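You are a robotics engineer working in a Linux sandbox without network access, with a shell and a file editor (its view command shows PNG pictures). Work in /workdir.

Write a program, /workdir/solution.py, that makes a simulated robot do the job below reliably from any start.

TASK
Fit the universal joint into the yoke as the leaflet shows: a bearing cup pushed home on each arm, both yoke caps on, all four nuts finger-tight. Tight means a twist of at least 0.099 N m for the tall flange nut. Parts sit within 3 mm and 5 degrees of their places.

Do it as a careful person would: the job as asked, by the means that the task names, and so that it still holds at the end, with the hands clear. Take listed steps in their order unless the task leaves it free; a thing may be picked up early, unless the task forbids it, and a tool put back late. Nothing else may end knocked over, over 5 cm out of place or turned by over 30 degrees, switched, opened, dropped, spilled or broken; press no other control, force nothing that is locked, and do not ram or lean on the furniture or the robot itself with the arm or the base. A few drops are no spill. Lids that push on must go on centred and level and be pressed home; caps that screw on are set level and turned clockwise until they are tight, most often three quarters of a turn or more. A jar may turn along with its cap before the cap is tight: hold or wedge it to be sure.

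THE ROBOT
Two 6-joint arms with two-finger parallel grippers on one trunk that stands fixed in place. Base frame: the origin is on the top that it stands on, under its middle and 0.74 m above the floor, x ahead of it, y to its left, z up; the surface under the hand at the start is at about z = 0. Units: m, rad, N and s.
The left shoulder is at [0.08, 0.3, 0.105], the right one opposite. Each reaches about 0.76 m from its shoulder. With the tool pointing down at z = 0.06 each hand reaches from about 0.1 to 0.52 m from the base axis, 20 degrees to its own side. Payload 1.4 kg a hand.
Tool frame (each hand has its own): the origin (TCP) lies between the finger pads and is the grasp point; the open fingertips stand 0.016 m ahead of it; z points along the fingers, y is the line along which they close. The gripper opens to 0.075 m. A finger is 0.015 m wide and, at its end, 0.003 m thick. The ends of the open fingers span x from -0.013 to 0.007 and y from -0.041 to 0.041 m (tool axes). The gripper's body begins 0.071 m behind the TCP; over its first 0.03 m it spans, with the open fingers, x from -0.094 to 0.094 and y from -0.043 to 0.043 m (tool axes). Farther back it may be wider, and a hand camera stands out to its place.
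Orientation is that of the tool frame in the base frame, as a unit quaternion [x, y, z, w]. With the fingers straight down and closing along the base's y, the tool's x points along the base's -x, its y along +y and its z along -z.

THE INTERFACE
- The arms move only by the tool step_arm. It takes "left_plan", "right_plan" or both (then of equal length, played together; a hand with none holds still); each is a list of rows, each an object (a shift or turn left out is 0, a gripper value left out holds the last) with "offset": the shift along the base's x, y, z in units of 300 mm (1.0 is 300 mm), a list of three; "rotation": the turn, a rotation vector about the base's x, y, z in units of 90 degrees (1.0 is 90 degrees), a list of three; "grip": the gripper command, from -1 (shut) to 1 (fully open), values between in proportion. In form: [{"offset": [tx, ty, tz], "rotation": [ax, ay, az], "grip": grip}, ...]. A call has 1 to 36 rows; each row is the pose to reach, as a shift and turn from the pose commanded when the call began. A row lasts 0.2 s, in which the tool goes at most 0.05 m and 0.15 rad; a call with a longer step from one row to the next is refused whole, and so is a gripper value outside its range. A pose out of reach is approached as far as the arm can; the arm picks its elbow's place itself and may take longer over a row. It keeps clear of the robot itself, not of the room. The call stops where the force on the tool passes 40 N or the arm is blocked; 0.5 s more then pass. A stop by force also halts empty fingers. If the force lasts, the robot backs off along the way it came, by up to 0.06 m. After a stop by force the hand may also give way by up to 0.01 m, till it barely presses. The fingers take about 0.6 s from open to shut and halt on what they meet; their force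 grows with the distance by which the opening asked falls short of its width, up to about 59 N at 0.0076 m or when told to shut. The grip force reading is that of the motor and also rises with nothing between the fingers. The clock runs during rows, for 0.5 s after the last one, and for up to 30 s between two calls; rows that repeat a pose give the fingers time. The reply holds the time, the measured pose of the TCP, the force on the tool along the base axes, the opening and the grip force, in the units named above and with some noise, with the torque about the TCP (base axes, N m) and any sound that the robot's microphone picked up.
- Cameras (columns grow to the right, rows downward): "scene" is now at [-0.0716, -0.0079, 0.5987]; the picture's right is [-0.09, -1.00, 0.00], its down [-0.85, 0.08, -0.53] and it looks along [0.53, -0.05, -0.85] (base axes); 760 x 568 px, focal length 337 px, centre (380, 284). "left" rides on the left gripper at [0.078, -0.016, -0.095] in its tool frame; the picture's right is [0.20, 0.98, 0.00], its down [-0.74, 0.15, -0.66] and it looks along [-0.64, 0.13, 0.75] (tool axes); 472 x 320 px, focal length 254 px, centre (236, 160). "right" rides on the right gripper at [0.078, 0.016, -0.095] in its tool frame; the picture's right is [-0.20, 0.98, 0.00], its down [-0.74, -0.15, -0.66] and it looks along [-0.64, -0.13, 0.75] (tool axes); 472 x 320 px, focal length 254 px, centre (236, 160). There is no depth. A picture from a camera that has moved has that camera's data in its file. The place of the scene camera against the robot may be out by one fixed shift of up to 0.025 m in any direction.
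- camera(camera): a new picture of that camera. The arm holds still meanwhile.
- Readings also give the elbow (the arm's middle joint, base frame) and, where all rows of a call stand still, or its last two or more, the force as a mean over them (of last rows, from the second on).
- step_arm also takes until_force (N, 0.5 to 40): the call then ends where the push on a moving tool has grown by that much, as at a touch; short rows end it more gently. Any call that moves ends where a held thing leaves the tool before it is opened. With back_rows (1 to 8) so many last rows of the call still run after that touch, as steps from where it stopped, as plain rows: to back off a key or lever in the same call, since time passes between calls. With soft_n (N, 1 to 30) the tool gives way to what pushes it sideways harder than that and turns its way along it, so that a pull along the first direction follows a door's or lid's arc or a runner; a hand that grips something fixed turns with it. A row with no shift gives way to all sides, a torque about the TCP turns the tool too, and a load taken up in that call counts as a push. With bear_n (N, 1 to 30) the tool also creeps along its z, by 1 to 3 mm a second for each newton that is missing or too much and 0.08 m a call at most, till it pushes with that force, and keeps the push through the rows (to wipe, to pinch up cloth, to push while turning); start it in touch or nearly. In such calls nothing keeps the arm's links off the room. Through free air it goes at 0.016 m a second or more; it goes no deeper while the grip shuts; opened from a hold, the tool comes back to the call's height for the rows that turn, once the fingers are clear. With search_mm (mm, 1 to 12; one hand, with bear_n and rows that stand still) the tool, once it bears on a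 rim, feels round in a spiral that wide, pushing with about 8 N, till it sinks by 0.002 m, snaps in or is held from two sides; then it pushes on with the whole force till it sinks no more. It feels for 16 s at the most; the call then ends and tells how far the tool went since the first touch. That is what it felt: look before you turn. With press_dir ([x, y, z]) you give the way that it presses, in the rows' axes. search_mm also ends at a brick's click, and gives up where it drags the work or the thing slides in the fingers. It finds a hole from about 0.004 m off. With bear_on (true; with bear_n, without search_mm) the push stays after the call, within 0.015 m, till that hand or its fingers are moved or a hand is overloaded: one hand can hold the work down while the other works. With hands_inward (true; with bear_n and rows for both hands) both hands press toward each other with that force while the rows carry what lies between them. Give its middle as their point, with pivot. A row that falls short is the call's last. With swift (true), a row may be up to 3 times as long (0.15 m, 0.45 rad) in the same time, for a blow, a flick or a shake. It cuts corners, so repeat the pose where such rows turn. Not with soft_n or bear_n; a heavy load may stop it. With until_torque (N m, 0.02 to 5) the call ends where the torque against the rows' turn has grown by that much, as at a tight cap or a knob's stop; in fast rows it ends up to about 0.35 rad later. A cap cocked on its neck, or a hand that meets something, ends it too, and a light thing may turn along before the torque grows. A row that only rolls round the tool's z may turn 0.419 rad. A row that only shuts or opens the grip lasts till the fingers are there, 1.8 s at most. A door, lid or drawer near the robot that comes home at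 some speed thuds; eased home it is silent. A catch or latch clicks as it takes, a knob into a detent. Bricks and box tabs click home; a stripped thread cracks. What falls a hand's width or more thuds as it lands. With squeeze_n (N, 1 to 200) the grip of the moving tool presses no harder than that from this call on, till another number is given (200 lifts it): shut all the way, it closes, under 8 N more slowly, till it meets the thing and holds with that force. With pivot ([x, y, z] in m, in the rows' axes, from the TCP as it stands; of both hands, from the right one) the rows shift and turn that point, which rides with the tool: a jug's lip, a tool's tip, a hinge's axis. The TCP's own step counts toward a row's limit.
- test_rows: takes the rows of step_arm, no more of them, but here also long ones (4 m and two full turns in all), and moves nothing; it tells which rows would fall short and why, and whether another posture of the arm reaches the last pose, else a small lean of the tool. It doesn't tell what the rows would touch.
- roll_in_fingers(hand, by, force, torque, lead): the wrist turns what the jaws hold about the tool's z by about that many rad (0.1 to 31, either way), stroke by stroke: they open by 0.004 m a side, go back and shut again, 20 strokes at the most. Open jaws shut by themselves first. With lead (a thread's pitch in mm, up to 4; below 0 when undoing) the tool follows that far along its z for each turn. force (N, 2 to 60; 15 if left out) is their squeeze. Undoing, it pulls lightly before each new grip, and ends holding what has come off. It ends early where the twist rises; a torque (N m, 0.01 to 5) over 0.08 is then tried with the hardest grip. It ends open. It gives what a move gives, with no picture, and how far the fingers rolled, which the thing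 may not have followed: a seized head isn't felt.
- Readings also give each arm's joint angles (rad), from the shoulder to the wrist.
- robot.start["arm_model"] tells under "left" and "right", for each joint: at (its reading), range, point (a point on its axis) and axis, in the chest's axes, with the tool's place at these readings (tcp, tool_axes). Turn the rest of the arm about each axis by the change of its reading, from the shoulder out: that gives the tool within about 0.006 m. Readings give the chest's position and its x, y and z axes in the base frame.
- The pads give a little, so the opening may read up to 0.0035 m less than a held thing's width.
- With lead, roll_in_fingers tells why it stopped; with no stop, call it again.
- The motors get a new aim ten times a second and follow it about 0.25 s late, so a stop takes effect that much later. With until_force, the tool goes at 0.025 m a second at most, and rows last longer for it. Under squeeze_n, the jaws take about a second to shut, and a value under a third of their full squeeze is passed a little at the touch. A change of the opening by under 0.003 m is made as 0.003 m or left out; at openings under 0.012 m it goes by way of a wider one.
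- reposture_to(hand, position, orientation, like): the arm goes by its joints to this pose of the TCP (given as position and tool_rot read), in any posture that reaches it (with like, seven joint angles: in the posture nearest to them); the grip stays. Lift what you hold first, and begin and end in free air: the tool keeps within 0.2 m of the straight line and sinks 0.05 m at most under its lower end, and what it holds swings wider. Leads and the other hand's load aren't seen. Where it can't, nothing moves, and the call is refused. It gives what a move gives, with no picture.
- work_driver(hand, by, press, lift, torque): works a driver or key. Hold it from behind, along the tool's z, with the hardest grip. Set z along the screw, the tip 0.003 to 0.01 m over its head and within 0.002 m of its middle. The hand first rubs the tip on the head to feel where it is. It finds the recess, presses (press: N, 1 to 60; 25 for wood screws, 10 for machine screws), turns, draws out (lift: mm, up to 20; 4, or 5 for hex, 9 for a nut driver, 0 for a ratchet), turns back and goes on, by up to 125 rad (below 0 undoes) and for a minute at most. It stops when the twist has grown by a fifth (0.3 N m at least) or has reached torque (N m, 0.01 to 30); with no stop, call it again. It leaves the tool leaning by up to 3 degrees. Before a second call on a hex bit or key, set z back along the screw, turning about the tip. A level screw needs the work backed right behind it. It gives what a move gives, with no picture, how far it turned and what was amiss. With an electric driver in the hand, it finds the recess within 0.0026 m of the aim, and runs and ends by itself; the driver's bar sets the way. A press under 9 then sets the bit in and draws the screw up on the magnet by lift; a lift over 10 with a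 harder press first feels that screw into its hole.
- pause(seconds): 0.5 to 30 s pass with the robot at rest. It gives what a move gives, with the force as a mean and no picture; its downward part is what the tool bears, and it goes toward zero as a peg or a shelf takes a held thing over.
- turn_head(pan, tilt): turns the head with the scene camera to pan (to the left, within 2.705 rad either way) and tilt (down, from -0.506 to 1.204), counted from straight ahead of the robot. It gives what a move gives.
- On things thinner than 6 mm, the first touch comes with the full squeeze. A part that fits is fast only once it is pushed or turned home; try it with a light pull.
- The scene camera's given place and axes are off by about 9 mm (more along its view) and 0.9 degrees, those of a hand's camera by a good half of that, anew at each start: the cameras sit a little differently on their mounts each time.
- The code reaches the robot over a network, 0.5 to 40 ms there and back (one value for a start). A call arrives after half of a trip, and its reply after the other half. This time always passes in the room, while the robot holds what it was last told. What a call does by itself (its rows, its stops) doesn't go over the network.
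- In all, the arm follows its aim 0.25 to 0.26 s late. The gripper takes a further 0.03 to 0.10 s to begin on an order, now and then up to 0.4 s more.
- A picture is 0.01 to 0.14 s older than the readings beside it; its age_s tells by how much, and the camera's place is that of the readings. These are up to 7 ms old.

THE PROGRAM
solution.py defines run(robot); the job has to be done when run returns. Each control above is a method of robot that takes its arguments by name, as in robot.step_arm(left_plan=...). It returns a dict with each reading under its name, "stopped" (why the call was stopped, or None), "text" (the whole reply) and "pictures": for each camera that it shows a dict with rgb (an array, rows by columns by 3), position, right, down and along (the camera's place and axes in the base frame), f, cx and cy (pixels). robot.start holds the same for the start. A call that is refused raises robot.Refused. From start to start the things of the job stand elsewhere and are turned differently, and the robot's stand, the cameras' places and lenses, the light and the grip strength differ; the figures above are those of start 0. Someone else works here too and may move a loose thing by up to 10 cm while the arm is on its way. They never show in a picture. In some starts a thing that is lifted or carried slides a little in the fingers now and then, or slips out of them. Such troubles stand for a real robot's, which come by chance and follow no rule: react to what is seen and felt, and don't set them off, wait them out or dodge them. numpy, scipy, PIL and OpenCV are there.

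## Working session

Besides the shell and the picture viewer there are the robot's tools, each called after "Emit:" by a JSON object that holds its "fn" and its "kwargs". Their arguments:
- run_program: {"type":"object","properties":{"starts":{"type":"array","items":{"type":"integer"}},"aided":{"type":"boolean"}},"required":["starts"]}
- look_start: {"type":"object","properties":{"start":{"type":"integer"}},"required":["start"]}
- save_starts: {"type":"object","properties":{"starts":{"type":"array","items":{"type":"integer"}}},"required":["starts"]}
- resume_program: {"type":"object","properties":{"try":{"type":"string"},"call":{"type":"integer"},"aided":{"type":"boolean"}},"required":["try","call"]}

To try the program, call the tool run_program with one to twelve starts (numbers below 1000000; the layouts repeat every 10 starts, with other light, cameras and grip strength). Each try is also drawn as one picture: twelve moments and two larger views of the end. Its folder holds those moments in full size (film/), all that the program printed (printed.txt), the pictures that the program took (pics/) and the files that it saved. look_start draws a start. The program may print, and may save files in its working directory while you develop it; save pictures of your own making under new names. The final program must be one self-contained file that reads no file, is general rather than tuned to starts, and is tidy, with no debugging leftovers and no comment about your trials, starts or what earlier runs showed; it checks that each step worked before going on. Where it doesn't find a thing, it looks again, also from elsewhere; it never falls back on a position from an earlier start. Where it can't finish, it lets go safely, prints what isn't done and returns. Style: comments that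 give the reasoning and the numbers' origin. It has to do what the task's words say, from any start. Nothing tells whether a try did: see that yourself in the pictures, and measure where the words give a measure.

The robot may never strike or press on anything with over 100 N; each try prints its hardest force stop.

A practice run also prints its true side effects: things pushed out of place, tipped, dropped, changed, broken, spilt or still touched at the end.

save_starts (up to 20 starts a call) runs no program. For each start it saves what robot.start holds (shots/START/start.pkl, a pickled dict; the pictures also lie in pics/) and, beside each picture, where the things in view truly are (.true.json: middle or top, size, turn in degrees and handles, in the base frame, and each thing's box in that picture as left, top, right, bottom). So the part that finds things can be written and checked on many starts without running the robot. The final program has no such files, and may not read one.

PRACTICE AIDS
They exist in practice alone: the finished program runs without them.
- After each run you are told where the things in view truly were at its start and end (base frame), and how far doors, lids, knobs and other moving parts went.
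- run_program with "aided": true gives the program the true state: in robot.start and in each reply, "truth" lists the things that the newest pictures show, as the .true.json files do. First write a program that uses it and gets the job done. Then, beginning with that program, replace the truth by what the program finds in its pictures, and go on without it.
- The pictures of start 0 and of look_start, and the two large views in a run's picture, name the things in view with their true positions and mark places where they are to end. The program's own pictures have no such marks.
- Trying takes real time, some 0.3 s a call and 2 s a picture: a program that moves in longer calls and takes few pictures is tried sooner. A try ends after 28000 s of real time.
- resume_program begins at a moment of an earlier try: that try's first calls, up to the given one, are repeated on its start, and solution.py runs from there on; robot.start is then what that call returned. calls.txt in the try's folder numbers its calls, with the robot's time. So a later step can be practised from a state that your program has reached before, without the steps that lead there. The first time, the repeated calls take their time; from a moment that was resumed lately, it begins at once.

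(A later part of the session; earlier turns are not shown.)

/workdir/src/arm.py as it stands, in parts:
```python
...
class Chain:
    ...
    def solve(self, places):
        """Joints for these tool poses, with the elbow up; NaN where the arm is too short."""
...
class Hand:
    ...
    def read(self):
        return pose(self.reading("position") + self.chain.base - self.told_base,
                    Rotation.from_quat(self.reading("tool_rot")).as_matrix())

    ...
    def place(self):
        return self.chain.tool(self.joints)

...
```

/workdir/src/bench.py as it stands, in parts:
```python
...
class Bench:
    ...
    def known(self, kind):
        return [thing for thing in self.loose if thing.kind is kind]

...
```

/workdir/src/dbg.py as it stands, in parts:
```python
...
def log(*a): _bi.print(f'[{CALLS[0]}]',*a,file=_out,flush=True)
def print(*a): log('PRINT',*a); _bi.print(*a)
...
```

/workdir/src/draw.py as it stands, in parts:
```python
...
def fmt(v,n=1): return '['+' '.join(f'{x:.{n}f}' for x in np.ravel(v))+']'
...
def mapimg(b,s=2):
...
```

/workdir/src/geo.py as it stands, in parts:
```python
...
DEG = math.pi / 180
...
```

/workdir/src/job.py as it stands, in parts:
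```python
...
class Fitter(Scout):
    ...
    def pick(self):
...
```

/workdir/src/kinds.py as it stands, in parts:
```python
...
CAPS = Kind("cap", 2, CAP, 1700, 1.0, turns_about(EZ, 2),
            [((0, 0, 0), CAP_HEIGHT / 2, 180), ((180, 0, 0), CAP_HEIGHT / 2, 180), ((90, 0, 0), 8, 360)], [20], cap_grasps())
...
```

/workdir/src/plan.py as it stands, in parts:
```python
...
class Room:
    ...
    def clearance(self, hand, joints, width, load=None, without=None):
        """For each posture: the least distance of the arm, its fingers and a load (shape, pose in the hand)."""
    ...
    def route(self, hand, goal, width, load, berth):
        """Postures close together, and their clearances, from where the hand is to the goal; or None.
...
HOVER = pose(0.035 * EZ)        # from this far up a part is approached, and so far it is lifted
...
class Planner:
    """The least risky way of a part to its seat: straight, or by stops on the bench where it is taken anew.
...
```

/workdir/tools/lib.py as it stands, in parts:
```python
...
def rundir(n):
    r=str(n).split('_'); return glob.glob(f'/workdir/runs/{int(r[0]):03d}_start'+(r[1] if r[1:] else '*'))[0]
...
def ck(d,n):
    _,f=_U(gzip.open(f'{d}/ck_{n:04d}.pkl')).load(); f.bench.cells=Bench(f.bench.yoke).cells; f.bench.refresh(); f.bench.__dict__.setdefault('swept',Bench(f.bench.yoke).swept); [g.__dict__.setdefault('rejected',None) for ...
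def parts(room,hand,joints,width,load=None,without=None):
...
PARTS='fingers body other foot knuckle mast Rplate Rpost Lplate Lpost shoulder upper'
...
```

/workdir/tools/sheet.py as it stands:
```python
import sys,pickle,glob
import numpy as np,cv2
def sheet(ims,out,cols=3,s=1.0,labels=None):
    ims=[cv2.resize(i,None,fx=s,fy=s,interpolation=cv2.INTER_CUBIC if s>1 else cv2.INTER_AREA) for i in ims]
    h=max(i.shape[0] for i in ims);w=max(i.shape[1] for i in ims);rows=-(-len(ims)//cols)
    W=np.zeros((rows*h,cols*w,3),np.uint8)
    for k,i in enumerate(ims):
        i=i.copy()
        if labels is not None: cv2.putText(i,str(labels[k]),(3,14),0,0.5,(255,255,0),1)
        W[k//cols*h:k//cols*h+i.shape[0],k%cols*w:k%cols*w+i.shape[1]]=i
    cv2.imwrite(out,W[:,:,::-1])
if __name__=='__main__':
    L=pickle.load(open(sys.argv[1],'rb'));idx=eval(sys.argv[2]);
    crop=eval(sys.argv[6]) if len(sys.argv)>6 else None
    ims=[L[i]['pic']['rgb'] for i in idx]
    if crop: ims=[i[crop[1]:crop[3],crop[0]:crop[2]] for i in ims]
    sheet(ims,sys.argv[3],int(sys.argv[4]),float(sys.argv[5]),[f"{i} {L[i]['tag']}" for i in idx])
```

View /workdir/v/a.png

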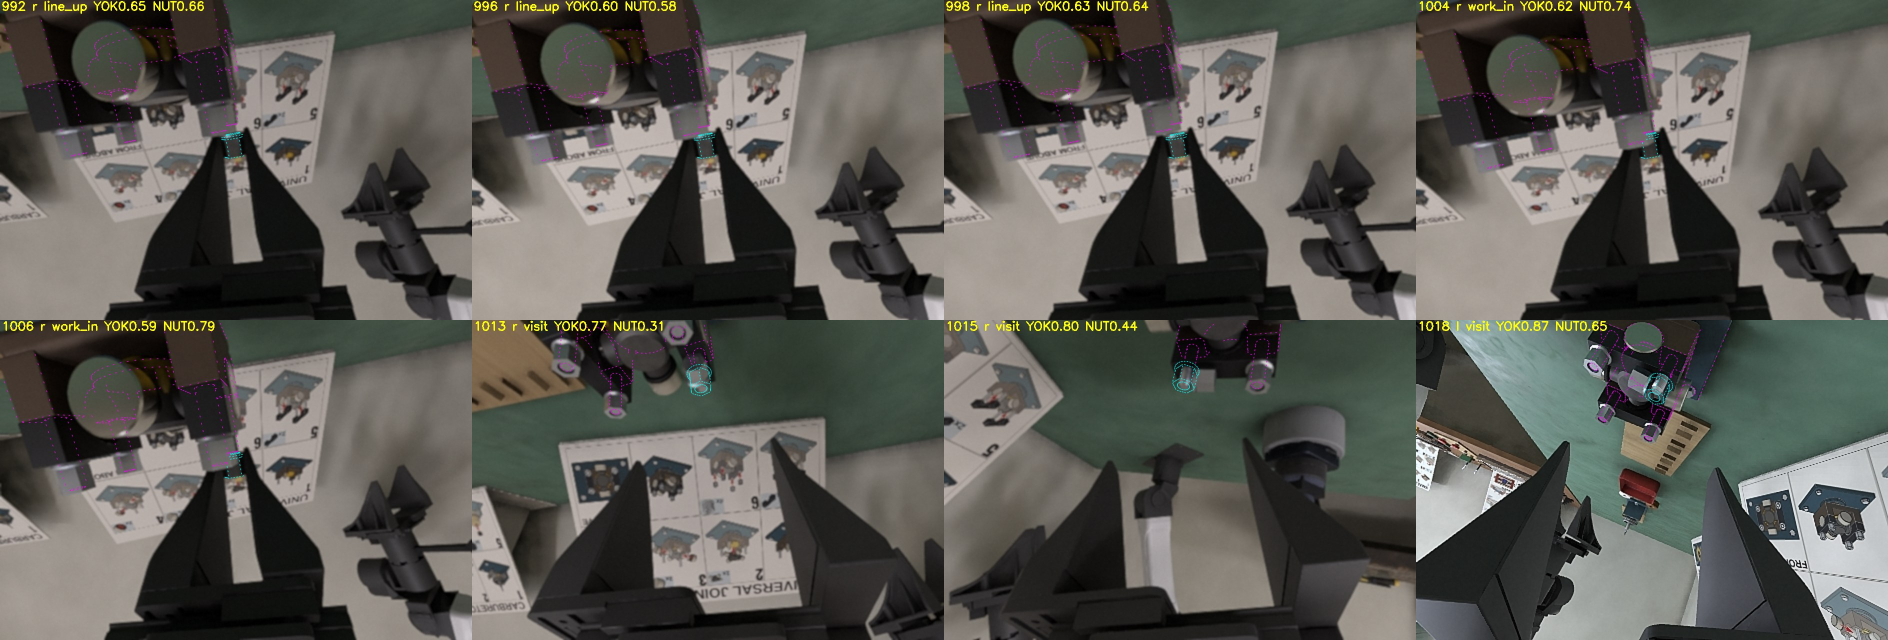

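```bash
cd /workdir && cat > tools/t120.py <<'EOF'
import glob,re,sys,numpy as np
from scipy.spatial.transform import Rotation as R
S=np.array([-0.6,0,0.8]); rows=[]
for f in sorted(sum((glob.glob(f'/workdir/runs/0{r}_*/log.txt') for r in sys.argv[1:]),[])):
    goal='';cur=None
    for l in open(f):
        m=re.match(r'\[\d+\] > achieve (.*) t=',l)
        if m: goal=m[1]
        m=re.match(r'\[(\d+)\] > insert',l)
        if m: cur=dict(f=f.split('/')[3],c=m[1],goal=goal,n=0,unt=0,w=0,los=None); rows.append(cur)
        m=re.match(r'\[\d+\] > line_up .*\[([^]]*)\] t=',l)
        if m and cur:
            v=np.array(m[1].split(),float); Rm=R.from_rotvec(np.radians(v[3:])).as_matrix()
            w=np.array([-1,0,0]) if 'cup' in goal else np.array([0,0,1.])
            cur['los']=(Rm@w)@S
        if cur and re.match(r'\[\d+\] > work_in',l): cur['n']+=1
        if cur and ' watch ->' in l: cur['w']+=1; cur['unt']+='UNTIED' in l
        if re.match(r'\[\d+\] > (finish|put|pick)',l): cur=None
for k in ('spider','cup','cap','nut'):
    rs=[r for r in rows if k in r['goal'] and r['los'] is not None and r['n']]
    a=np.array([[abs(r['los']),r['n'],r['unt']/max(r['w'],1)] for r in rs]); print(k,len(a))
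    for lo,hi in ((0,.15),(.15,.3),(.3,.45),(.45,.6),(.6,.75),(.75,.9),(.9,1.01)):
        s=a[(a[:,0]>=lo)&(a[:,0]<hi)]
        if len(s): print(f'  {lo}-{hi}: n={len(s)} tries {s[:,1].mean():.2f} max {s[:,1].max():.0f} untied {s[:,2].mean():.2f}')
for r in rows:
    if r['n']>2 or (r['w'] and r['unt']/r['w']>0.4): print(r)
EOF
python3 tools/t120.py 50 52 53
```

```text
spider 36
  0.15-0.3: n=30 tries 1.00 max 1 untied 0.00
  0.6-0.75: n=2 tries 1.00 max 1 untied 0.00
  0.75-0.9: n=1 tries 1.00 max 1 untied 0.00
  0.9-1.01: n=3 tries 1.00 max 1 untied 0.00
cup 145
  0.15-0.3: n=6 tries 1.33 max 2 untied 0.10
  0.3-0.45: n=6 tries 1.00 max 1 untied 0.00
  0.45-0.6: n=50 tries 1.10 max 3 untied 0.00
  0.6-0.75: n=26 tries 1.08 max 3 untied 0.00
  0.75-0.9: n=17 tries 1.12 max 3 untied 0.00
  0.9-1.01: n=40 tries 1.23 max 4 untied 0.01
cap 72
  0-0.15: n=1 tries 1.00 max 1 untied 0.00
  0.15-0.3: n=1 tries 2.00 max 2 untied 0.19
  0.3-0.45: n=3 tries 1.00 max 1 untied 0.04
  0.45-0.6: n=9 tries 1.22 max 3 untied 0.00
  0.6-0.75: n=18 tries 1.39 max 3 untied 0.01
  0.75-0.9: n=22 tries 1.09 max 2 untied 0.00
  0.9-1.01: n=18 tries 1.06 max 2 untied 0.00
nut 146
  0-0.15: n=4 tries 1.75 max 4 untied 0.26
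  0.15-0.3: n=1 tries 2.00 max 2 untied 0.00
  0.3-0.45: n=11 tries 1.09 max 2 untied 0.00
  0.45-0.6: n=15 tries 1.00 max 1 untied 0.02
  0.6-0.75: n=92 tries 1.07 max 2 untied 0.03
  0.75-0.9: n=4 tries 1.00 max 1 untied 0.00
  0.9-1.01: n=19 tries 1.42 max 5 untied 0.01
{'f': '050_start100', 'c': '409', 'goal': 'the first nut', 'n': 5, 'unt': 0, 'w': 41, 'los': np.float64(-0.9991802193392152)}
{'f': '050_start102', 'c': '456', 'goal': 'the first nut', 'n': 3, 'unt': 0, 'w': 26, 'los': np.float64(-0.9951953644758694)}
{'f': '050_start106', 'c': '93', 'goal': 'the cup of the first saddle', 'n': 3, 'unt': 0, 'w': 22, 'los': np.float64(-0.9773047324744555)}
{'f': '050_start108', 'c': '213', 'goal': 'the cup of the second saddle', 'n': 0, 'unt': 6, 'w': 6, 'los': np.float64(0.5973240731744396)}
{'f': '050_start108', 'c': '226', 'goal': 'the cup of the second saddle', 'n': 0, 'unt': 4, 'w': 4, 'los': np.float64(0.5991074166264871)}
{'f': '050_start108', 'c': '347', 'goal': 'the cup of the first free arm', 'n': 0, 'unt': 4, 'w': 4, 'los': np.float64(0.5973300074166588)}
{'f': '050_start108', 'c': '356', 'goal': 'the cup of the first free arm', 'n': 0, 'unt': 4, 'w': 4, 'los': np.float64(0.5910739601961434)}
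{'f': '050_start108', 'c': '526', 'goal': 'the first cap', 'n': 3, 'unt': 0, 'w': 23, 'los': np.float64(-0.5440388429907882)}
{'f': '050_start108', 'c': '670', 'goal': 'the first nut', 'n': 1, 'unt': 7, 'w': 9, 'los': np.float64(-0.6925668170126399)}
{'f': '050_start108', 'c': '1303', 'goal': 'the fourth nut', 'n': 0, 'unt': 3, 'w': 3, 'los': np.float64(-0.6849298435156411)}
{'f': '050_start108', 'c': '1310', 'goal': 'the fourth nut', 'n': 0, 'unt': 6, 'w': 6, 'los': np.float64(-0.7012828113003939)}
{'f': '050_start108', 'c': '1323', 'goal': 'the fourth nut', 'n': 1, 'unt': 12, 'w': 13, 'los': np.float64(-0.7148390636757985)}
{'f': '052_start124', 'c': '1045', 'goal': 'the fourth nut', 'n': 0, 'unt': 1, 'w': 1, 'los': np.float64(0.12130065006250601)}
{'f': '052_start130', 'c': '408', 'goal': 'the first nut', 'n': 3, 'unt': 0, 'w': 27, 'los': np.float64(-0.9720634734528039)}
{'f': '052_start131', 'c': '105', 'goal': 'the cup of the first saddle', 'n': 1, 'unt': 3, 'w': 6, 'los': np.float64(0.28857716076866985)}
{'f': '052_start132', 'c': '241', 'goal': 'the cup of the first free arm', 'n': 3, 'unt': 0, 'w': 26, 'los': np.float64(0.8358547037698989)}
{'f': '052_start132', 'c': '404', 'goal': 'the first cap', 'n': 3, 'unt': 0, 'w': 27, 'los': np.float64(-0.6887348596063068)}
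{'f': '053_start136', 'c': '81', 'goal': 'the cup of the first saddle', 'n': 4, 'unt': 0, 'w': 29, 'los': np.float64(-0.9734579828710525)}
{'f': '053_start136', 'c': '196', 'goal': 'the cup of the second saddle', 'n': 3, 'unt': 0, 'w': 25, 'los': np.float64(0.5838811765565691)}
{'f': '053_start136', 'c': '309', 'goal': 'the cup of the first free arm', 'n': 0, 'unt': 5, 'w': 5, 'los': np.float64(0.4388635917306105)}
{'f': '053_start136', 'c': '320', 'goal': 'the cup of the first free arm', 'n': 0, 'unt': 4, 'w': 4, 'los': np.float64(0.43985863462800917)}
{'f': '053_start136', 'c': '352', 'goal': 'the cup of the first free arm', 'n': 3, 'unt': 0, 'w': 25, 'los': np.float64(0.7306594357851383)}
{'f': '053_start136', 'c': '968', 'goal': 'the fourth nut', 'n': 1, 'unt': 5, 'w': 8, 'los': np.float64(-0.6785455346109058)}
{'f': '053_start138', 'c': '364', 'goal': 'the second cap', 'n': 3, 'unt': 0, 'w': 26, 'los': np.float64(-0.674462104303576)}
{'f': '053_start161', 'c': '925', 'goal': 'the fourth nut', 'n': 0, 'unt': 2, 'w': 3, 'los': np.float64(0.12028734155666487)}
{'f': '053_start161', 'c': '932', 'goal': 'the fourth nut', 'n': 4, 'unt': 25, 'w': 37, 'los': np.float64(0.12079621182216047)}
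```

```bash
cd /workdir && cat src/vision.py; cat src/parts.py; cat tools/lib.py
```

```text
# ---------------------------------------------------------------- pictures

# Tints as (log red/blue, log green/the other two), counted from the bench's green: that takes
# out each camera's colour cast, and being ratios they do not change in a shadow.
TINTS = {"green": (0, 0), "wood": (0.52, -0.13), "yellow": (1.53, 0.32), "blue": (-0.45, -0.13),
         "brown": (0.45, -0.23), "red": (1.45, -0.55), "grey": (0.12, -0.18)}
BALL = unit(np.delete(grid(*[(-1, 0, 1)] * 3), 13, axis=0))     # 26 points of a unit ball


class Match:
    """A shape's pose in a picture, the share of its edge points that were found, and how many were in view."""

    def __init__(self, place, share, count):
        self.place, self.share, self.count = place, share, count


class Picture:
    def __init__(self, shot, bench_tint=None):
        self.smooth = cv2.GaussianBlur(shot["rgb"].astype(np.float32), (0, 0), 0.6)
        self.f, self.centre = shot["f"], np.array([shot["cx"], shot["cy"]]) - 0.5
        self.extent = np.array(self.smooth.shape[1::-1])
        u, _, v = np.linalg.svd(np.array([shot["right"], shot["down"], shot["along"]]).T)
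        self.told = pose(shot["position"], u @ v)
        self.camera = self.told
        self.in_front = []      # (shape, pose in the camera's frame) of the camera's own fingers
        self.counting = True    # the pixels that count in a search
        logs = np.log(self.smooth + 4)
        tint = np.dstack([logs[..., 0] - logs[..., 2], logs[..., 1] - (logs[..., 0] + logs[..., 2]) / 2])
        self.light = self.smooth.mean(2)
        bench = (tint[..., 1] > 0.13) & (np.abs(tint[..., 0] + 0.05) < 0.3) & (self.light > 40)
        if bench.mean() > 0.1:
            bench_tint = (np.median(tint[bench], axis=0), float(np.median(self.light[bench])))
        self.bench_tint = bench_tint or (np.array([-0.05, 0.19]), 90.0)
        self.tint = (tint - self.bench_tint[0]).astype(np.float32)
        self.light /= self.bench_tint[1]
        self._maps = {}

    def seen_from(self, camera):
        """The same picture, with nothing known to be in front, as if taken from another pose."""
        other = copy.copy(self)
        other.camera, other.in_front = camera, []
        return other

    def project(self, points):
        q = carry(inverse(self.camera), points)
        return q[..., :2] / np.maximum(q[..., 2:], 0.005) * self.f + self.centre

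    def rays(self, pixels):
        flat = (np.asarray(pixels, float) - self.centre) / self.f
        return np.concatenate([flat, np.ones_like(flat[..., :1])], -1) @ self.camera[:3, :3].T

    def on_level(self, pixels, height):
        """Where the rays through these pixels meet a level plane."""
        rays = self.rays(pixels)
        return self.camera[:3, 3] + rays * (height - self.camera[2, 3]) / np.minimum(rays[..., 2:], -0.02)

    def inside(self, pixels, border=3):
        return ((pixels > border) & (pixels < self.extent - 1 - border)).all(-1)

    def visible(self, points, others=()):
        """Which points are in the picture and behind neither the fingers nor the other things."""
        seen = self.inside(self.project(points)) & (carry(inverse(self.camera), points)[:, 2] > 0.02)
        for shape, place in self.fingers() + list(others):
            back, index = inverse(place), np.flatnonzero(seen)
            seen[index] = ~shape.hides(carry(back, self.camera[:3, 3]), carry(back, points[index]), 0.6 * MM)
        return seen

    def cover(self, solids=(), berth=0.0, balls=()):
        """Which pixels are covered by these (shape, pose), grown by the berth, or by these (centre, radius)."""
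        mask, back = np.zeros(self.light.shape, np.uint8), inverse(self.camera)
        hulls = [carry(place, corners)[:, None] + berth * BALL for shape, place in solids for corners, _ in shape.pieces]
        for hull in hulls + [centre + radius * BALL for centre, radius in balls]:
            hull = hull.reshape(-1, 3)
            if carry(back, hull)[:, 2].max() > 0.02:
                cv2.fillConvexPoly(mask, cv2.convexHull(self.project(hull).round().astype(np.int32)), 1)
        return mask > 0

    def fingers(self):
        return [(shape, self.camera @ T) for shape, T in self.in_front]

    def trace(self, shape, place, others=()):
        """The visible edge points of a shape: weights, places, pixels and normals in the picture."""
        eye = carry(inverse(place), self.camera[:3, 3])
        local = shape.outline(eye)
        index = np.flatnonzero(~shape.hides(eye, local, -0.3 * MM))
        index = index[self.visible(carry(place, local[index]), others)]
        points = carry(place, local[index])
        pixels = self.project(points)
        along = self.project(points + 1e-4 * shape.tangents[index] @ place[:3, :3].T) - pixels
        # Edges that fall on one line of the picture are to count once. Points lie about 2.5 mm apart.
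        flat = (pixels * size(eye) / self.f / (2 * MM)).astype(np.float32)
        crowd = np.exp(-(flat[:, :1] - flat[:, 0]) ** 2 - (flat[:, 1:] - flat[:, 1]) ** 2).sum(1)
        return shape.weights[index] / np.maximum(crowd / 1.5, 1), points, pixels, unit(along[:, ::-1] * [1, -1])

    def nearest_edges(self, pixels, normals, reach):
        """For each point: how far along its normal a colour step lies (pixels), and how clear it is."""
        steps = np.arange(-reach - 1, reach + 1.01, 0.5)
        line = pixels[:, None] + steps[:, None] * normals[:, None]
        side = normals[:, None, ::-1] * [1, -1]
        colours = sum(cv2.remap(self.smooth, (line + k * side).astype(np.float32), None, cv2.INTER_CUBIC,
                                borderMode=cv2.BORDER_REPLICATE) for k in (-1, 0, 1)) / 3
        slope = np.linalg.norm(colours[:, 2:] - colours[:, :-2], axis=2)
        middle, steps = slope[:, 1:-1], steps[2:-2]
        clear = middle / (middle + 6 + 0.08 * colours[:, 2:-2].mean(2))
        peak = (middle > slope[:, :-2]) & (middle >= slope[:, 2:])
        merit = peak * clear * np.exp(-0.5 * (steps / (0.6 * reach)) ** 2)
        rows, k = np.arange(len(pixels)), merit.argmax(1)
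        a, b, c = slope[rows, k], slope[rows, k + 1], slope[rows, k + 2]
        found = merit[rows, k] > 0
        return found * (steps[k] + 0.25 * (a - c) / np.minimum(a - 2 * b + c, -1e-6)), found * clear[rows, k]

    def fit(self, pieces, start, expected, firmness, others=(), reaches=(4, 3, 2, 2)):
        """Move a rigid group of (shape, pose in the group) till its edges lie on the picture's.

        Beside the edges, the expected pose pulls with the given firmness.
        """
        place, share, count = start, 0.0, 0
        for reach in reaches:
            placed = [(shape, place @ T) for shape, T in pieces]
            traces = [self.trace(*one, placed[:k] + placed[k + 1:] + list(others)) for k, one in enumerate(placed)]
            weights, points, pixels, normals = (np.concatenate(column) for column in zip(*traces))
            if len(points) < 12:
                return Match(start, 0.0, 0)
            offsets, clear = self.nearest_edges(pixels, normals, reach)
            q = carry(inverse(self.camera), points)
            push = (np.c_[normals, -(normals * q[:, :2]).sum(1) / q[:, 2]] * self.f / q[:, 2:]) @ self.camera[:3, :3].T
            slopes = np.c_[push, np.cross(points - place[:3, 3], push)]
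            step, pull = np.zeros(6), firmness @ gap(place, expected)
            for _ in range(5):
                left = offsets - slopes @ step
                trust = weights * clear ** 2 / (1 + (left / (0.2 * reach)) ** 2) / (0.25 * reach) ** 2
                step = np.linalg.solve(slopes.T @ (slopes * trust[:, None]) + firmness, slopes.T @ (trust * offsets) + pull)
            place, count = nudged(place, step), len(points)
            share = float(np.average((np.abs(left) < 0.8) & (clear > 0.2), weights=weights))
        return Match(place, share, count)

    def shows_through(self, shape, place, others):
        """The share of the edges behind a part that show all the same: about 0.8 if it isn't there."""
        back, shown = inverse(place), [0.5] * 4
        for k, other in enumerate(others):
            _, points, pixels, normals = self.trace(*other, others[:k] + others[k + 1:])
            behind = shape.hides(carry(back, self.camera[:3, 3]), carry(back, points), -MM)
            if behind.any():
                offsets, clear = self.nearest_edges(pixels[behind], normals[behind], 2)
                shown += list((np.abs(offsets) < 1) & (clear > 0.2))
        return float(np.mean(shown))

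    def like(self, name, slack=1.0):
        """From 1 to 0: how near each pixel's tint is to a named one."""
        a, b = TINTS[name]
        spread = slack * (0.09 + 0.25 * abs(a)), slack * (0.055 + 0.2 * abs(b))
        return np.exp(-0.5 * (((self.tint[..., 0] - a) / spread[0]) ** 2 + ((self.tint[..., 1] - b) / spread[1]) ** 2))

    def map(self, name):
        """From 1 to below 0: how well each pixel suits a colour, or an edge in one of 8 directions."""
        if name not in self._maps:
            if name in range(8):
                gx, gy = (cv2.Sobel(self.smooth, cv2.CV_32F, *d) / 8 for d in ((1, 0), (0, 1)))
                xx, xy, yy = (gx * gx).sum(2), (gx * gy).sum(2), (gy * gy).sum(2)
                slope, angle = np.sqrt(xx + yy), 0.5 * np.arctan2(2 * xy, xx - yy)
                clear = slope / (slope + 6 + 0.08 * self.smooth.mean(2))
                for k in range(8):      # 0.27 is the mean of the eighth power of a cosine
                    aligned = clear * (np.cos(angle - k * math.pi / 8) ** 8 - 0.27)
                    self._maps[k] = cv2.GaussianBlur(aligned.astype(np.float32), (0, 0), 0.8)
                return self._maps[name]
            if name == "ground":
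                value = np.max([self.like(n) for n in ("green", "wood", "blue")], 0) * np.clip(self.light / 0.3, 0, 1)
            elif name == "dark":
                value = np.clip((0.65 - self.light) / 0.25, 0, 1) * self.like("grey", 2.2)
            elif name == "dull":
                value = np.maximum(np.clip((1.2 - self.light) / 0.35, 0, 1) * self.like("grey", 1.5), self.map("dark") + 0.5)
            elif name == "bright":
                value = np.clip((self.light - 0.7) / 0.5, 0, 1) * self.like("grey", 1.6) * (1 - self.like("green"))
            else:
                value = self.like(name)
            self._maps[name] = (value - 0.5).astype(np.float32)
        return self._maps[name]

    def template(self, pieces, place, others=(), alone=False):
        """What the picture should show of a group: (map, pixel, weight), the weights adding up to 1 or 2.

        Alone: bench, board or plate should show all round it.
        """
        placed = [(shape, place @ T) for shape, T in pieces]
        edges, colours, rim = [], [], []
        for k, (shape, T) in enumerate(placed):
            rest = placed[:k] + placed[k + 1:] + list(others)
            weights, points, pixels, normals = self.trace(shape, T, rest)
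            directions = np.round(np.arctan2(normals[:, 1], normals[:, 0]) / (math.pi / 8)).astype(int) % 8
            edges += zip(directions.tolist(), pixels, weights)
            eye = carry(inverse(T), self.camera[:3, 3])
            spots = carry(T, shape.spots)
            seen = ~shape.hides(eye, shape.spots + 0.3 * MM * unit(eye - shape.spots), -0.2 * MM) & self.visible(spots, rest)
            colours += [(name, pixel, 1.0) for name, pixel, ok in zip(shape.spot_colours, self.project(spots), seen) if ok]
            if alone and len(points):
                beside = np.vstack([pixels[::3] + way * 3 * normals[::3] for way in (1, -1)])
                far = self.camera[:3, 3] + unit(self.rays(beside)) * (size(eye) + 0.05)
                free = ~shape.hides(eye, carry(inverse(T), far), 2 * size(eye) / self.f) & self.visible(far, rest)
                rim += [("ground", pixel, 1.0) for pixel in beside[free]]
        if len(edges) < 12:
            return []
        return [(name, pixel, share * weight / sum(entry[2] for entry in group))
                for group, share in ((edges, 1.0), (colours, 0.35), (rim, 0.3)) for name, pixel, weight in group]

    def slide(self, template, radius):
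        """The best score of a template within so many pixels of where it is, and the shift to there."""
        span = 2 * radius + 1
        scores, padded = np.zeros((span, span), np.float32), {}
        for name, pixel, weight in template:
            if name not in padded:
                padded[name] = np.pad(self.map(name) * self.counting, radius)
            x, y = int(pixel[0] + 0.5), int(pixel[1] + 0.5)
            scores += np.float32(weight) * padded[name][y:y + span, x:x + span]
        y, x = np.unravel_index(scores.argmax(), scores.shape)
        return float(scores[y, x]), np.array([x - radius, y - radius])

    def search(self, pieces, places, radius, others=(), alone=False, level=True):
        """Slide a group about each of the places; (score, pose), best first.

        Level: it keeps its height, else its distance from the camera.
        """
        results = []
        for place in places:
            template = self.template(pieces, place, others, alone)
            if template:
                score, shift = self.slide(template, radius)
                middle = np.mean([pixel for _, pixel, _ in template], axis=0)
                if level:
                    moved = np.diff(self.on_level([middle, middle + shift], place[2, 3]), axis=0)[0]
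                else:
                    moved = np.diff(self.rays([middle, middle + shift]), axis=0)[0] * carry(inverse(self.camera), place[:3, 3])[2]
                results.append((score, pose(moved) @ place))
        return sorted(results, key=lambda result: -result[0])


def single(shape):
    return [(shape, np.eye(4))]


def in_the_way(solids, point, eyes, margin):
    """For each eye: how many of the (shape, pose), grown by the margin, hide the point from it."""
    return sum(shape.hides(carry(inverse(place), point), carry(inverse(place), eyes), margin) for shape, place in solids)


# The measures below (mm) are those of the kit and of the gripper, taken from close pictures.
# The yoke's frame: origin on the bench under its middle, x from saddle to saddle, z up.
AXIS_HEIGHT = 66        # top of the saddles, and the height of the seated spider's arms
STUD_X, STUD_Y, STUD_TOP = 33, 23, 97
PLATE_TOP, BOARD_TOP = 10, 8
ARM_END = 38.5          # half the spider's span
CUP_HALF, CUP_RADIUS, CUP_SEAL = 8.5, 13.5, 3.2
CAP_HEIGHT, NUT_HEIGHT = 19, 13


def yoke_shape():
    s, top = Shape(), AXIS_HEIGHT
    s.block((-70, 70), (-52, 52), (0, PLATE_TOP))
    s.rod((0, 0, PLATE_TOP), (0, 0, 32), 24)
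    s.block((-40.5, 40.5), (-32.5, 32.5), (32, 42))
    s.rod((0, 0, top - 15.7), (0, 0, top - 12.5), 22.6, sides=24)
    s.ring((0, 0, top - 12.5), EZ, 22.6, 48)
    s.ring((0, 0, top - 15.7), EZ, 22.6, 48)
    s.paint("yellow", np.vstack([circle((0, 0, top - 12.5), EZ, r, 12) for r in (8, 18)]))
    s.paint("blue", np.vstack([grid((-64, -48, 48, 64), (-20, 0, 20), [PLATE_TOP]),
                               grid((-36, -12, 12, 36), (-45, 45), [PLATE_TOP])]))
    for a in (1, -1):
        s.line((-69.7, a * 51.8, 8.6), (69.7, a * 51.8, 8.6), 24)
        s.line((a * 69.7, -51.8, 8.6), (a * 69.7, 51.8, 8.6), 18)
        s.line((-40, a * 32.7, 34), (40, a * 32.7, 34), 14, 0.4)
        s.line((a * 40.7, -32, 34), (a * 40.7, 32, 34), 12, 0.4)
        s.block((a * 25, a * 41), (-32.8, 32.8), (42, top - 14))
        for x in (25, 41):
            s.ring((a * x, 0, top), EX, 14, 14, arc=(10, 170))
        for b in (1, -1):
            foot, head = (a * STUD_X, b * STUD_Y, top), (a * STUD_X, b * STUD_Y, STUD_TOP - 1)
            s.rod(foot, head, 4)
            s.flanks(foot, head, 4, 10)
            s.ring(foot, EZ, 4, 10)
            s.ring(head + EZ, EZ, 3, 10)
            s.paint("bright", np.linspace(foot, head, 5)[1:])
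            pin = np.array([a * 14.55, b * 14.55, top - 12.5])
            s.rod(pin, pin + 9 * EZ, 2.6, sides=8)
            s.flanks(pin, pin + 5 * EZ, 2.6, 2, 0.5)
            s.rod((a * 56, b * 38, PLATE_TOP), (a * 56, b * 38, 15), 7.5, sides=8)
            s.ring((a * 56, b * 38, 11), EZ, 8.3, 14, 0.5)
            s.paint("bright", [(a * 56, b * 38, 15)])
            s.block((a * 25, a * 41), (b * 14, b * 32.8), (42, top))
            s.solid([(a * x, b * y, top - z) for x in (25, 41) for y, z in ((3, 14), (14, 14), (14, 4))])
            s.paint("brown", grid((a * 27, a * 39), (b * 16.5, b * 30), [top]))
            for x in (25, 41):
                s.line((a * x, b * 14, top), (a * x, b * 32.8, top), 6)
                s.line((a * x, b * 32.8, 42), (a * x, b * 32.8, top), 7)
            for y in (14, 32.8):
                s.line((a * 25, b * y, top), (a * 41, b * y, top), 5)
    return s


def above_plate(yoke):
    """The yoke without its plate, on which a part may lie."""
    s = Shape()
    s.pieces = yoke.pieces[1:]
    return s


def spider_shape():
    s = Shape()
    s.rod(-9.5 * EZ, 9.5 * EZ, 17, sides=16)
    for face in (EZ, -EZ):
        s.rod(9.5 * face, 12 * face, 17, 14.5, sides=16)
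        s.ring(12 * face, EZ, 14.5, 28, 0.5)
        s.ring(9.5 * face, EZ, 17, 28)
        s.paint("dull", np.vstack([circle(12 * face, EZ, r, 8) for r in (5, 11)]))
    for arm in (EX, -EX, EY, -EY):
        s.rod(12 * arm, 24 * arm, 10)
        s.rod(24 * arm, (ARM_END - 1.6) * arm, 8)
        s.flanks(16 * arm, 24 * arm, 10, 3)
        s.flanks(24 * arm, (ARM_END - 1.6) * arm, 8, 5)
        s.ring(24 * arm, arm, 10, 16, 0.5)
        s.ring(24 * arm, arm, 8, 16)
        s.ring((ARM_END - 1.6) * arm, arm, 8, 14, 0.5)
        s.ring(ARM_END * arm, arm, 6.6, 14)
        s.paint("dull", circle(21 * arm, arm, 10, 8))
        s.paint("bright", np.vstack([circle(x * arm, arm, 8, 10) for x in (27, 33)]))
    return s


def cup_shape():
    """The mouth, with its black seal and its red inside, faces +x."""
    s, end, chamfer, seal = Shape(), CUP_HALF * EX, (1 - CUP_HALF) * EX, (CUP_HALF - CUP_SEAL) * EX
    s.rod(-end, chamfer, 12.75, CUP_RADIUS, sides=20)
    s.rod(chamfer, seal, CUP_RADIUS, sides=20)
    s.rod(seal, end, 13, sides=20)
    s.flanks(chamfer, seal, CUP_RADIUS, 7)
    for centre, radius in ((-end, 12.75), (chamfer, CUP_RADIUS), (seal, CUP_RADIUS), (end, 13)):
        s.ring(centre, EX, radius, 36)
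    s.paint("dark", np.vstack([circle((seal + end) / 2, EX, 13, 24), circle(end, EX, 11, 12)]))
    s.paint("red", circle(end, EX, 4.5, 10))
    s.paint("bright", np.vstack([circle(x * EX, EX, CUP_RADIUS, 12) for x in (-5, 2)]))
    return s


def cap_shape():
    """The origin lies in the middle of the block; the arch opens to -z."""
    s, h = Shape(), CAP_HEIGHT / 2
    s.block((-33, 33), (-8, 8), (14 - h, h))
    s.paint("dull", np.vstack([grid(np.linspace(-30, 30, 11), (-5, 5), [h]), grid((-29, -18, 18, 29), (-5, 5), [-h]),
                               grid((-29, -18, 18, 29), (-8, 8), (-5, 5))]))
    for a in (1, -1):
        s.block((a * 14, a * 33), (-8, 8), (-h, h))
        s.solid([(a * x, y, z - h) for y in (-8, 8) for x, z in ((3, 14), (14, 14), (14, 4))])
        s.line((-33, a * 7.9, h), (33, a * 7.9, h), 24)
        s.ring((0, a * 7.9, -h), EY, 14, 16, arc=(190, 350))
        for z in (-h, h):
            s.line((a * 33, -8, z), (a * 33, 8, z), 6)
            s.ring((a * STUD_Y, 0, z), EZ, 4.35, 16)
        for b in (1, -1):
            s.line((a * 33, b * 7.9, -h), (a * 33, b * 7.9, h), 6)
            s.line((a * 14, b * 7.9, -h), (a * 33, b * 7.9, -h), 6)
    return s


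def nut_shape():
    """The origin lies at half height; the flange is at -z and two flats face along y."""
    s, h = Shape(), NUT_HEIGHT / 2
    corners = [7.45 * np.array([math.cos(k * 60 * DEG), math.sin(k * 60 * DEG), 0]) for k in range(7)]
    s.rod(-h * EZ, (1 - h) * EZ, 8.2)
    s.solid([corner + z * EZ for corner in corners for z in (1 - h, h)])
    s.ring(h * EZ, EZ, 4, 20)
    s.ring(-h * EZ, EZ, 4, 20)
    s.ring((0.7 - h) * EZ, EZ, 8.2, 28)
    for a, b in zip(corners, corners[1:]):
        s.line(a + h * EZ, b + h * EZ, 4)
        s.line(a + (2.2 - h) * EZ, b + (2.2 - h) * EZ, 4, 0.7)
        s.line(a + (2.2 - h) * EZ, a + h * EZ, 4, 0.8)
        s.paint("grey", [(a + b) / 2 + z * EZ for z in (-1, 3)])
    for z in (-h, h):
        s.paint("grey", circle(z * EZ, EZ, 5.4, 12))
        s.paint("dull", circle(z * EZ, EZ, 1.8, 8))
    return s


# A finger's sections from the tip back: z, front x, back x, inner face's y, outer face's y.
FINGER_SECTIONS = ((14.8, 5.9, -4.8, 0.1, 2.8), (4.8, 6.1, -14.3, 0.1, 4.6), (-5.2, 6, -23, 0.4, 6.3),
                   (-18.2, 6.5, -34.7, 1.2, 9.4), (-33.2, 6.5, -48.4, 2.2, 16), (-49.2, 6.4, -62.6, 3.1, 22.6))


def finger_shape(side):
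    """One finger in the tool's frame, as it stands when the gripper is shut."""
    s = Shape()
    sections = [np.array([(front, side * inner, z), (front, side * outer, z), (back, side * inner, z),
                          (back, side * (0.4 * inner + 0.6 * outer), z)])
                for z, front, back, inner, outer in FINGER_SECTIONS]
    s.line(sections[0][0], sections[0][1], 2, 2)
    s.line(sections[0][0], sections[0][2], 4)
    for a, b in zip(sections, sections[1:]):
        s.solid(np.vstack([a, b]))
        s.line(a[1], b[1], 7)
        s.line(a[2], b[2], 7)
        s.paint("dull", [(a + b).mean(0) / 2 * [0, 1, 1] + 6.6 * EX])
    s.block((-94, 7), (side * 3, side * 25), (-72, -49))
    return s


def finger_skin():
    """Points on the finger at +y, close enough together that no stud fits between them.

    It is taken as a plain wedge, a little fuller than it looks.
    """
    points = []
    for z in (16, 12, 7, 1, -5, -11, -17, -24, -32, -40, -48):
        back, outer = np.interp(z, (-48, 12.5, 16), (-62, -7, -7)), np.interp(z, (-48, 16), (22, 2.6))
        points += list(np.linspace((7, outer, z), (back, outer, z), 2 + int((7 - back) / 7)))
        points += [(x, y, z) for x in (7, back) for y in np.linspace(0, outer, 2 + int(outer / 7))[:-1]]
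    return np.array(points) * MM


def cradle_shape():
    """The rails that a cup lies between on the parts board, in the cup's frame; as wide as the open fingers."""
    s = Shape()
    s.block((-13, 13), (-23, 23), (-22, -6.5))
    return s


def leaflet_shape():
    """The leaflet on its stand, as a wedge. It faces -y; the origin is under its middle."""
    s = Shape()
    s.solid([(x, y, z) for x in (-210, 210) for y, z in ((-96, 0), (40, 265), (60, 265), (96, 0))])
    return s


CRADLE, LEAFLET, FINGER_SKIN = cradle_shape(), leaflet_shape(), finger_skin()
YOKE, SPIDER, CUP, CAP, NUT = yoke_shape(), spider_shape(), cup_shape(), cap_shape(), nut_shape()
YOKE_ABOVE_PLATE = above_plate(YOKE)
FINGERS = {side: finger_shape(side) for side in (1, -1)}
exec(open('/workdir/tools/env.py').read())
from PIL import Image
def rundir(n):
    r=str(n).split('_'); return glob.glob(f'/workdir/runs/{int(r[0]):03d}_start'+(r[1] if r[1:] else '*'))[0]
def shot(d,n,side=None):
    f=glob.glob(f'{d}/pics/{n:03d}_{side or "*"}.png')[0]; j=json.load(open(f[:-4]+'.json')); j['rgb']=np.array(Image.open(f).convert('RGB')); return j
def handpic(d,n):
    m=pickle.load(open(f'{d}/p{n:04d}.pkl','rb')); m['shot']['rgb']=cv2.imdecode(m['shot']['rgb'],1); p=Picture(m['shot'],m['tint']); p.rgb=m['shot']['rgb']; p.motors=m['motors']; p.camera=m['camera']; p.tool=m['tool']
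    p.in_front=[(FINGERS[s],inverse(m['mount'])@pose(s*m['width']/2*EY)) for s in (1,-1)]; p.meta=m; return p
import gzip
class _R: Refused=KeyError
class _U(pickle.Unpickler):
    def persistent_load(s,i): return _R() if i[0]=='robot' else globals()[i[1]] if i[0]=='g' else FINGERS[i[1]]
def ck(d,n):
    _,f=_U(gzip.open(f'{d}/ck_{n:04d}.pkl')).load(); f.bench.cells=Bench(f.bench.yoke).cells; f.bench.refresh(); f.bench.__dict__.setdefault('swept',Bench(f.bench.yoke).swept); [g.__dict__.setdefault('rejected',None) for g in f.goals]; f.__dict__.setdefault('searched',[]); f.room.__dict__.setdefault('leeway',0.0); f.room.__dict__.setdefault('stoppages',[]); f.room.__dict__.setdefault('chance',np.random.default_rng(0)); return f
def parts(room,hand,joints,width,load=None,without=None):
    self=room
    hinges, _, tools = hand.chain.hinges(np.reshape(joints, (-1, 6)))
    centres, radii = hand.balls(joints, width); skin = finger_points(width)
    if load: skin = np.vstack([skin, carry(load[1], load[0].corners[::1 + len(load[0].corners) // 60])])
    points = np.concatenate([carry_each(tools, skin), centres], 1); radii = np.r_[np.zeros(len(skin)), radii]
    rm = self.bench.distance(points.reshape(-1, 3), without).reshape(points.shape[:2]) - radii
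    some = np.r_[0:len(skin):5, len(skin):len(radii) - 4]
    own = [segment_distance(points[:, some], a, b) - radius - radii[some] for a, b, radius in self.frame(hand)]
    some, shoulder, elbow = some[:-7], hinges[:, 1, None], hinges[:, 2, None]
    own += [segment_distance(points[:, some], shoulder, end) - radius - radii[some] for end, radius in ((shoulder, 0.053), (elbow, 0.038))]
    other = self.hands[hand is self.hands[0]]
    (theirs,), their_radii = other.balls(other.from_motors(other.home))
    other_arm = np.linalg.norm(centres[:, :, None] - theirs, axis=-1) - radii[len(skin):, None] - their_radii
    return np.array([rm[:,:len(skin)].min(1),rm[:,len(skin):].min(1), other_arm.min((1, 2))] + [distance.min(1) for distance in own]).T*1e3
PARTS='fingers body other foot knuckle mast Rplate Rpost Lplate Lpost shoulder upper'
def why(f,th,spare=SPARE,top=8):
    print(PARTS)
    for h in f.hands:
        G=th.kind.grasps; holds=(th.place@th.kind.symmetries@G.poses[:,None]); W=np.broadcast_to(G.widths[:,None],holds.shape[:2]).ravel(); holds=holds.reshape(-1,4,4)
        q=h.chain.solve(holds); q2=h.chain.solve(HOVER@holds); ok=(np.minimum(h.margin(q),h.margin(q2))>0.05)&(holds[:,2,2]<-0.45)&(abs(holds[:,2,1])<0.55); rows=[]
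        for w in np.unique(W):
            s=ok&(W==w)
            if s.any(): rows+=list(zip(np.minimum(parts(f.room,h,q[s],min(w+spare,OPENING),without=th),parts(f.room,h,q2[s],min(w+spare,OPENING),without=th)),q[s],W[s]))
        rows.sort(key=lambda r:-r[0].min()); print(h.side,len(rows))
        for c,qq,w in rows[:top]: print('  ',fmt(c,0),fmt(qq/DEG,0),w)

def full_bench(yoke,n=10):
    b=Bench(yoke); G=list(plan_of_work(yoke))
    for g in G[:n]:
        pl=g.seat if g.kind is not NUTS else lying_at([*g.seat[:2,3],NUT_HOME],0)
        b.fitted.append(Thing(g.kind,pl))
    b.refresh(); return b
def cleanpic(d,n,bench,width=0.075):
    j=shot(d,n); side='left' if glob.glob(f'{d}/pics/{n:03d}_left.png') else 'right'; s=1 if side=='right' else -1
    p=Picture(j); p.rgb=j['rgb']
    u,_,v=np.linalg.svd(np.array([[-0.2*s,0.98,0],[-0.74,-0.15*s,-0.66],[-0.64,-0.13*s,0.75]]).T); told=pose([0.078,0.016*s,-0.095],u@v)
    F=[(FINGERS[k],pose(k*width/2*EY)) for k in (1,-1)]; q=p.seen_from(told); best=Match(np.eye(4),0,0)
    for _,st in q.search(F,[pose(told[:3,2]*z*MM) for z in range(-12,13,4)],26,level=False)[:4]:
        best=max(best,q.fit(F,st,np.eye(4),belief(4,0.3),reaches=(6,4,3,2,2)),key=lambda m:m.share)
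    mount=inverse(best.place)@told; p.in_front=[(sh,inverse(mount)@T) for sh,T in F]
    m=Match(bench.yoke,0,0)
    for _ in range(3): m=max(m,bench.sight(p,m.place,rough=True),key=lambda o:o.share)
    p.share=m.share; p.tied=m.share>0.6
    if p.tied: p.camera=bench.yoke@inverse(m.place)@p.camera
    p.tool=p.camera@inverse(mount); return p
```

```bash
cd /workdir && ls runs/053_start143/ck_050*; cat tools/env.py; cat > tools/t121.py <<'EOF'
exec(open('/workdir/tools/lib.py').read())
import time
f=ck(rundir('53_143'),505); f.room.failures=[]
th=f.bench.known(CAPS)[0]; pl=Planner(f.room,f.goal,f.seat); ch=pl.pick(th); h=ch.hand
tool=HOVER@th.place@ch.grasp; q=h.chain.solve(tool)
print(h.side,fmt(h.joints/DEG,0),fmt(q/DEG,0),h.width,ch.width)
print(PARTS)
for s in np.linspace(0,1,15):
    print(fmt(parts(f.room,h,h.joints+s*(q-h.joints),0.075)[0],0), fmt(f.room.clearance(h,h.joints+s*(q-h.joints),0.075)*1e3),fmt(f.room.clearance(h,h.joints+s*(q-h.joints),0.03)*1e3))
for w in (0.075,0.03):
  for b in (0.016,0.008,0.004):
    t=time.time(); print(w,b,[f.room.route(h,q,w,None,b) is not None for _ in range(4)],time.time()-t)
print([np.min([f.room.clearance(h,h.joints,one) for one in np.linspace(0.075,0.03,5)])])
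cv2.imwrite('v/a.png',mapimg(f.bench)[0:660,50:950,::-1])
EOF
python3 tools/t121.py
```

```text
runs/053_start143/ck_0503.pkl
runs/053_start143/ck_0505.pkl
import sys,pickle,json,time,glob;sys.path.insert(0,'/workdir/tools')
from sheet import sheet
import os
for _m in ('geo','parts','vision','kinds','arm','bench','plan','scout','job','draw'):
    if os.path.exists(f'/workdir/src/{_m}.py'): exec(compile(open(f'/workdir/src/{_m}.py').read(),f'/workdir/src/{_m}.py','exec'))
np.set_printoptions(linewidth=200,suppress=True)
left [-0 -9 73 87 5 -16] [-91 2 125 72 -7 20] 0.075 0.016
fingers body other foot knuckle mast Rplate Rpost Lplate Lpost shoulder upper
[-6 -22 543 366 348 263 511 541 271 217 204 113] [-22.0] [-22.0]
[11 -26 528 348 330 268 494 525 256 205 192 109] [-26.0] [-26.0]
[16 -26 500 330 312 271 469 506 240 193 179 105] [-26.0] [-26.0]
[26 -26 474 312 294 272 436 476 224 181 166 100] [-26.0] [-26.0]
[13 -26 446 286 276 261 405 447 208 169 153 95] [-26.0] [-26.0]
[1 -26 413 253 247 247 376 419 192 156 141 89] [-26.0] [-26.0]
[11 -21 383 221 216 225 348 383 176 144 128 82] [-21.2] [-21.2]
[21 -16 358 190 187 195 317 350 156 132 115 76] [-16.4] [-16.4]
[33 -16 330 161 161 167 285 323 133 120 103 69] [-16.4] [-16.4]
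[44 -12 297 135 133 138 258 298 110 108 91 62] [-12.4] [-12.4]
[55 -8 270 109 98 104 234 278 87 97 79 54] [-8.4] [-8.4]
[58 -4 250 80 65 72 221 245 65 86 67 47] [-4.4] [-4.4]
[43 -0 241 53 40 50 197 222 44 75 56 40] [-0.4] [-0.4]
[29 -1 245 28 18 33 178 210 24 64 46 33] [-1.2] [-1.2]
[14 3 260 22 17 14 171 210 6 54 36 26] [2.8] [2.8]
0.075 0.016 [False, False, False, False] 0.9413626194000244
0.075 0.008 [False, False, False, False] 3.0289976596832275
0.075 0.004 [False, False, False, False] 9.912233114242554
0.03 0.016 [False, False, False, False] 1.1895010471343994
0.03 0.008 [False, False, False, False] 3.8504724502563477
0.03 0.004 [False, False, False, True] 9.195389032363892
[np.float64(-0.02199999842047691)]
```

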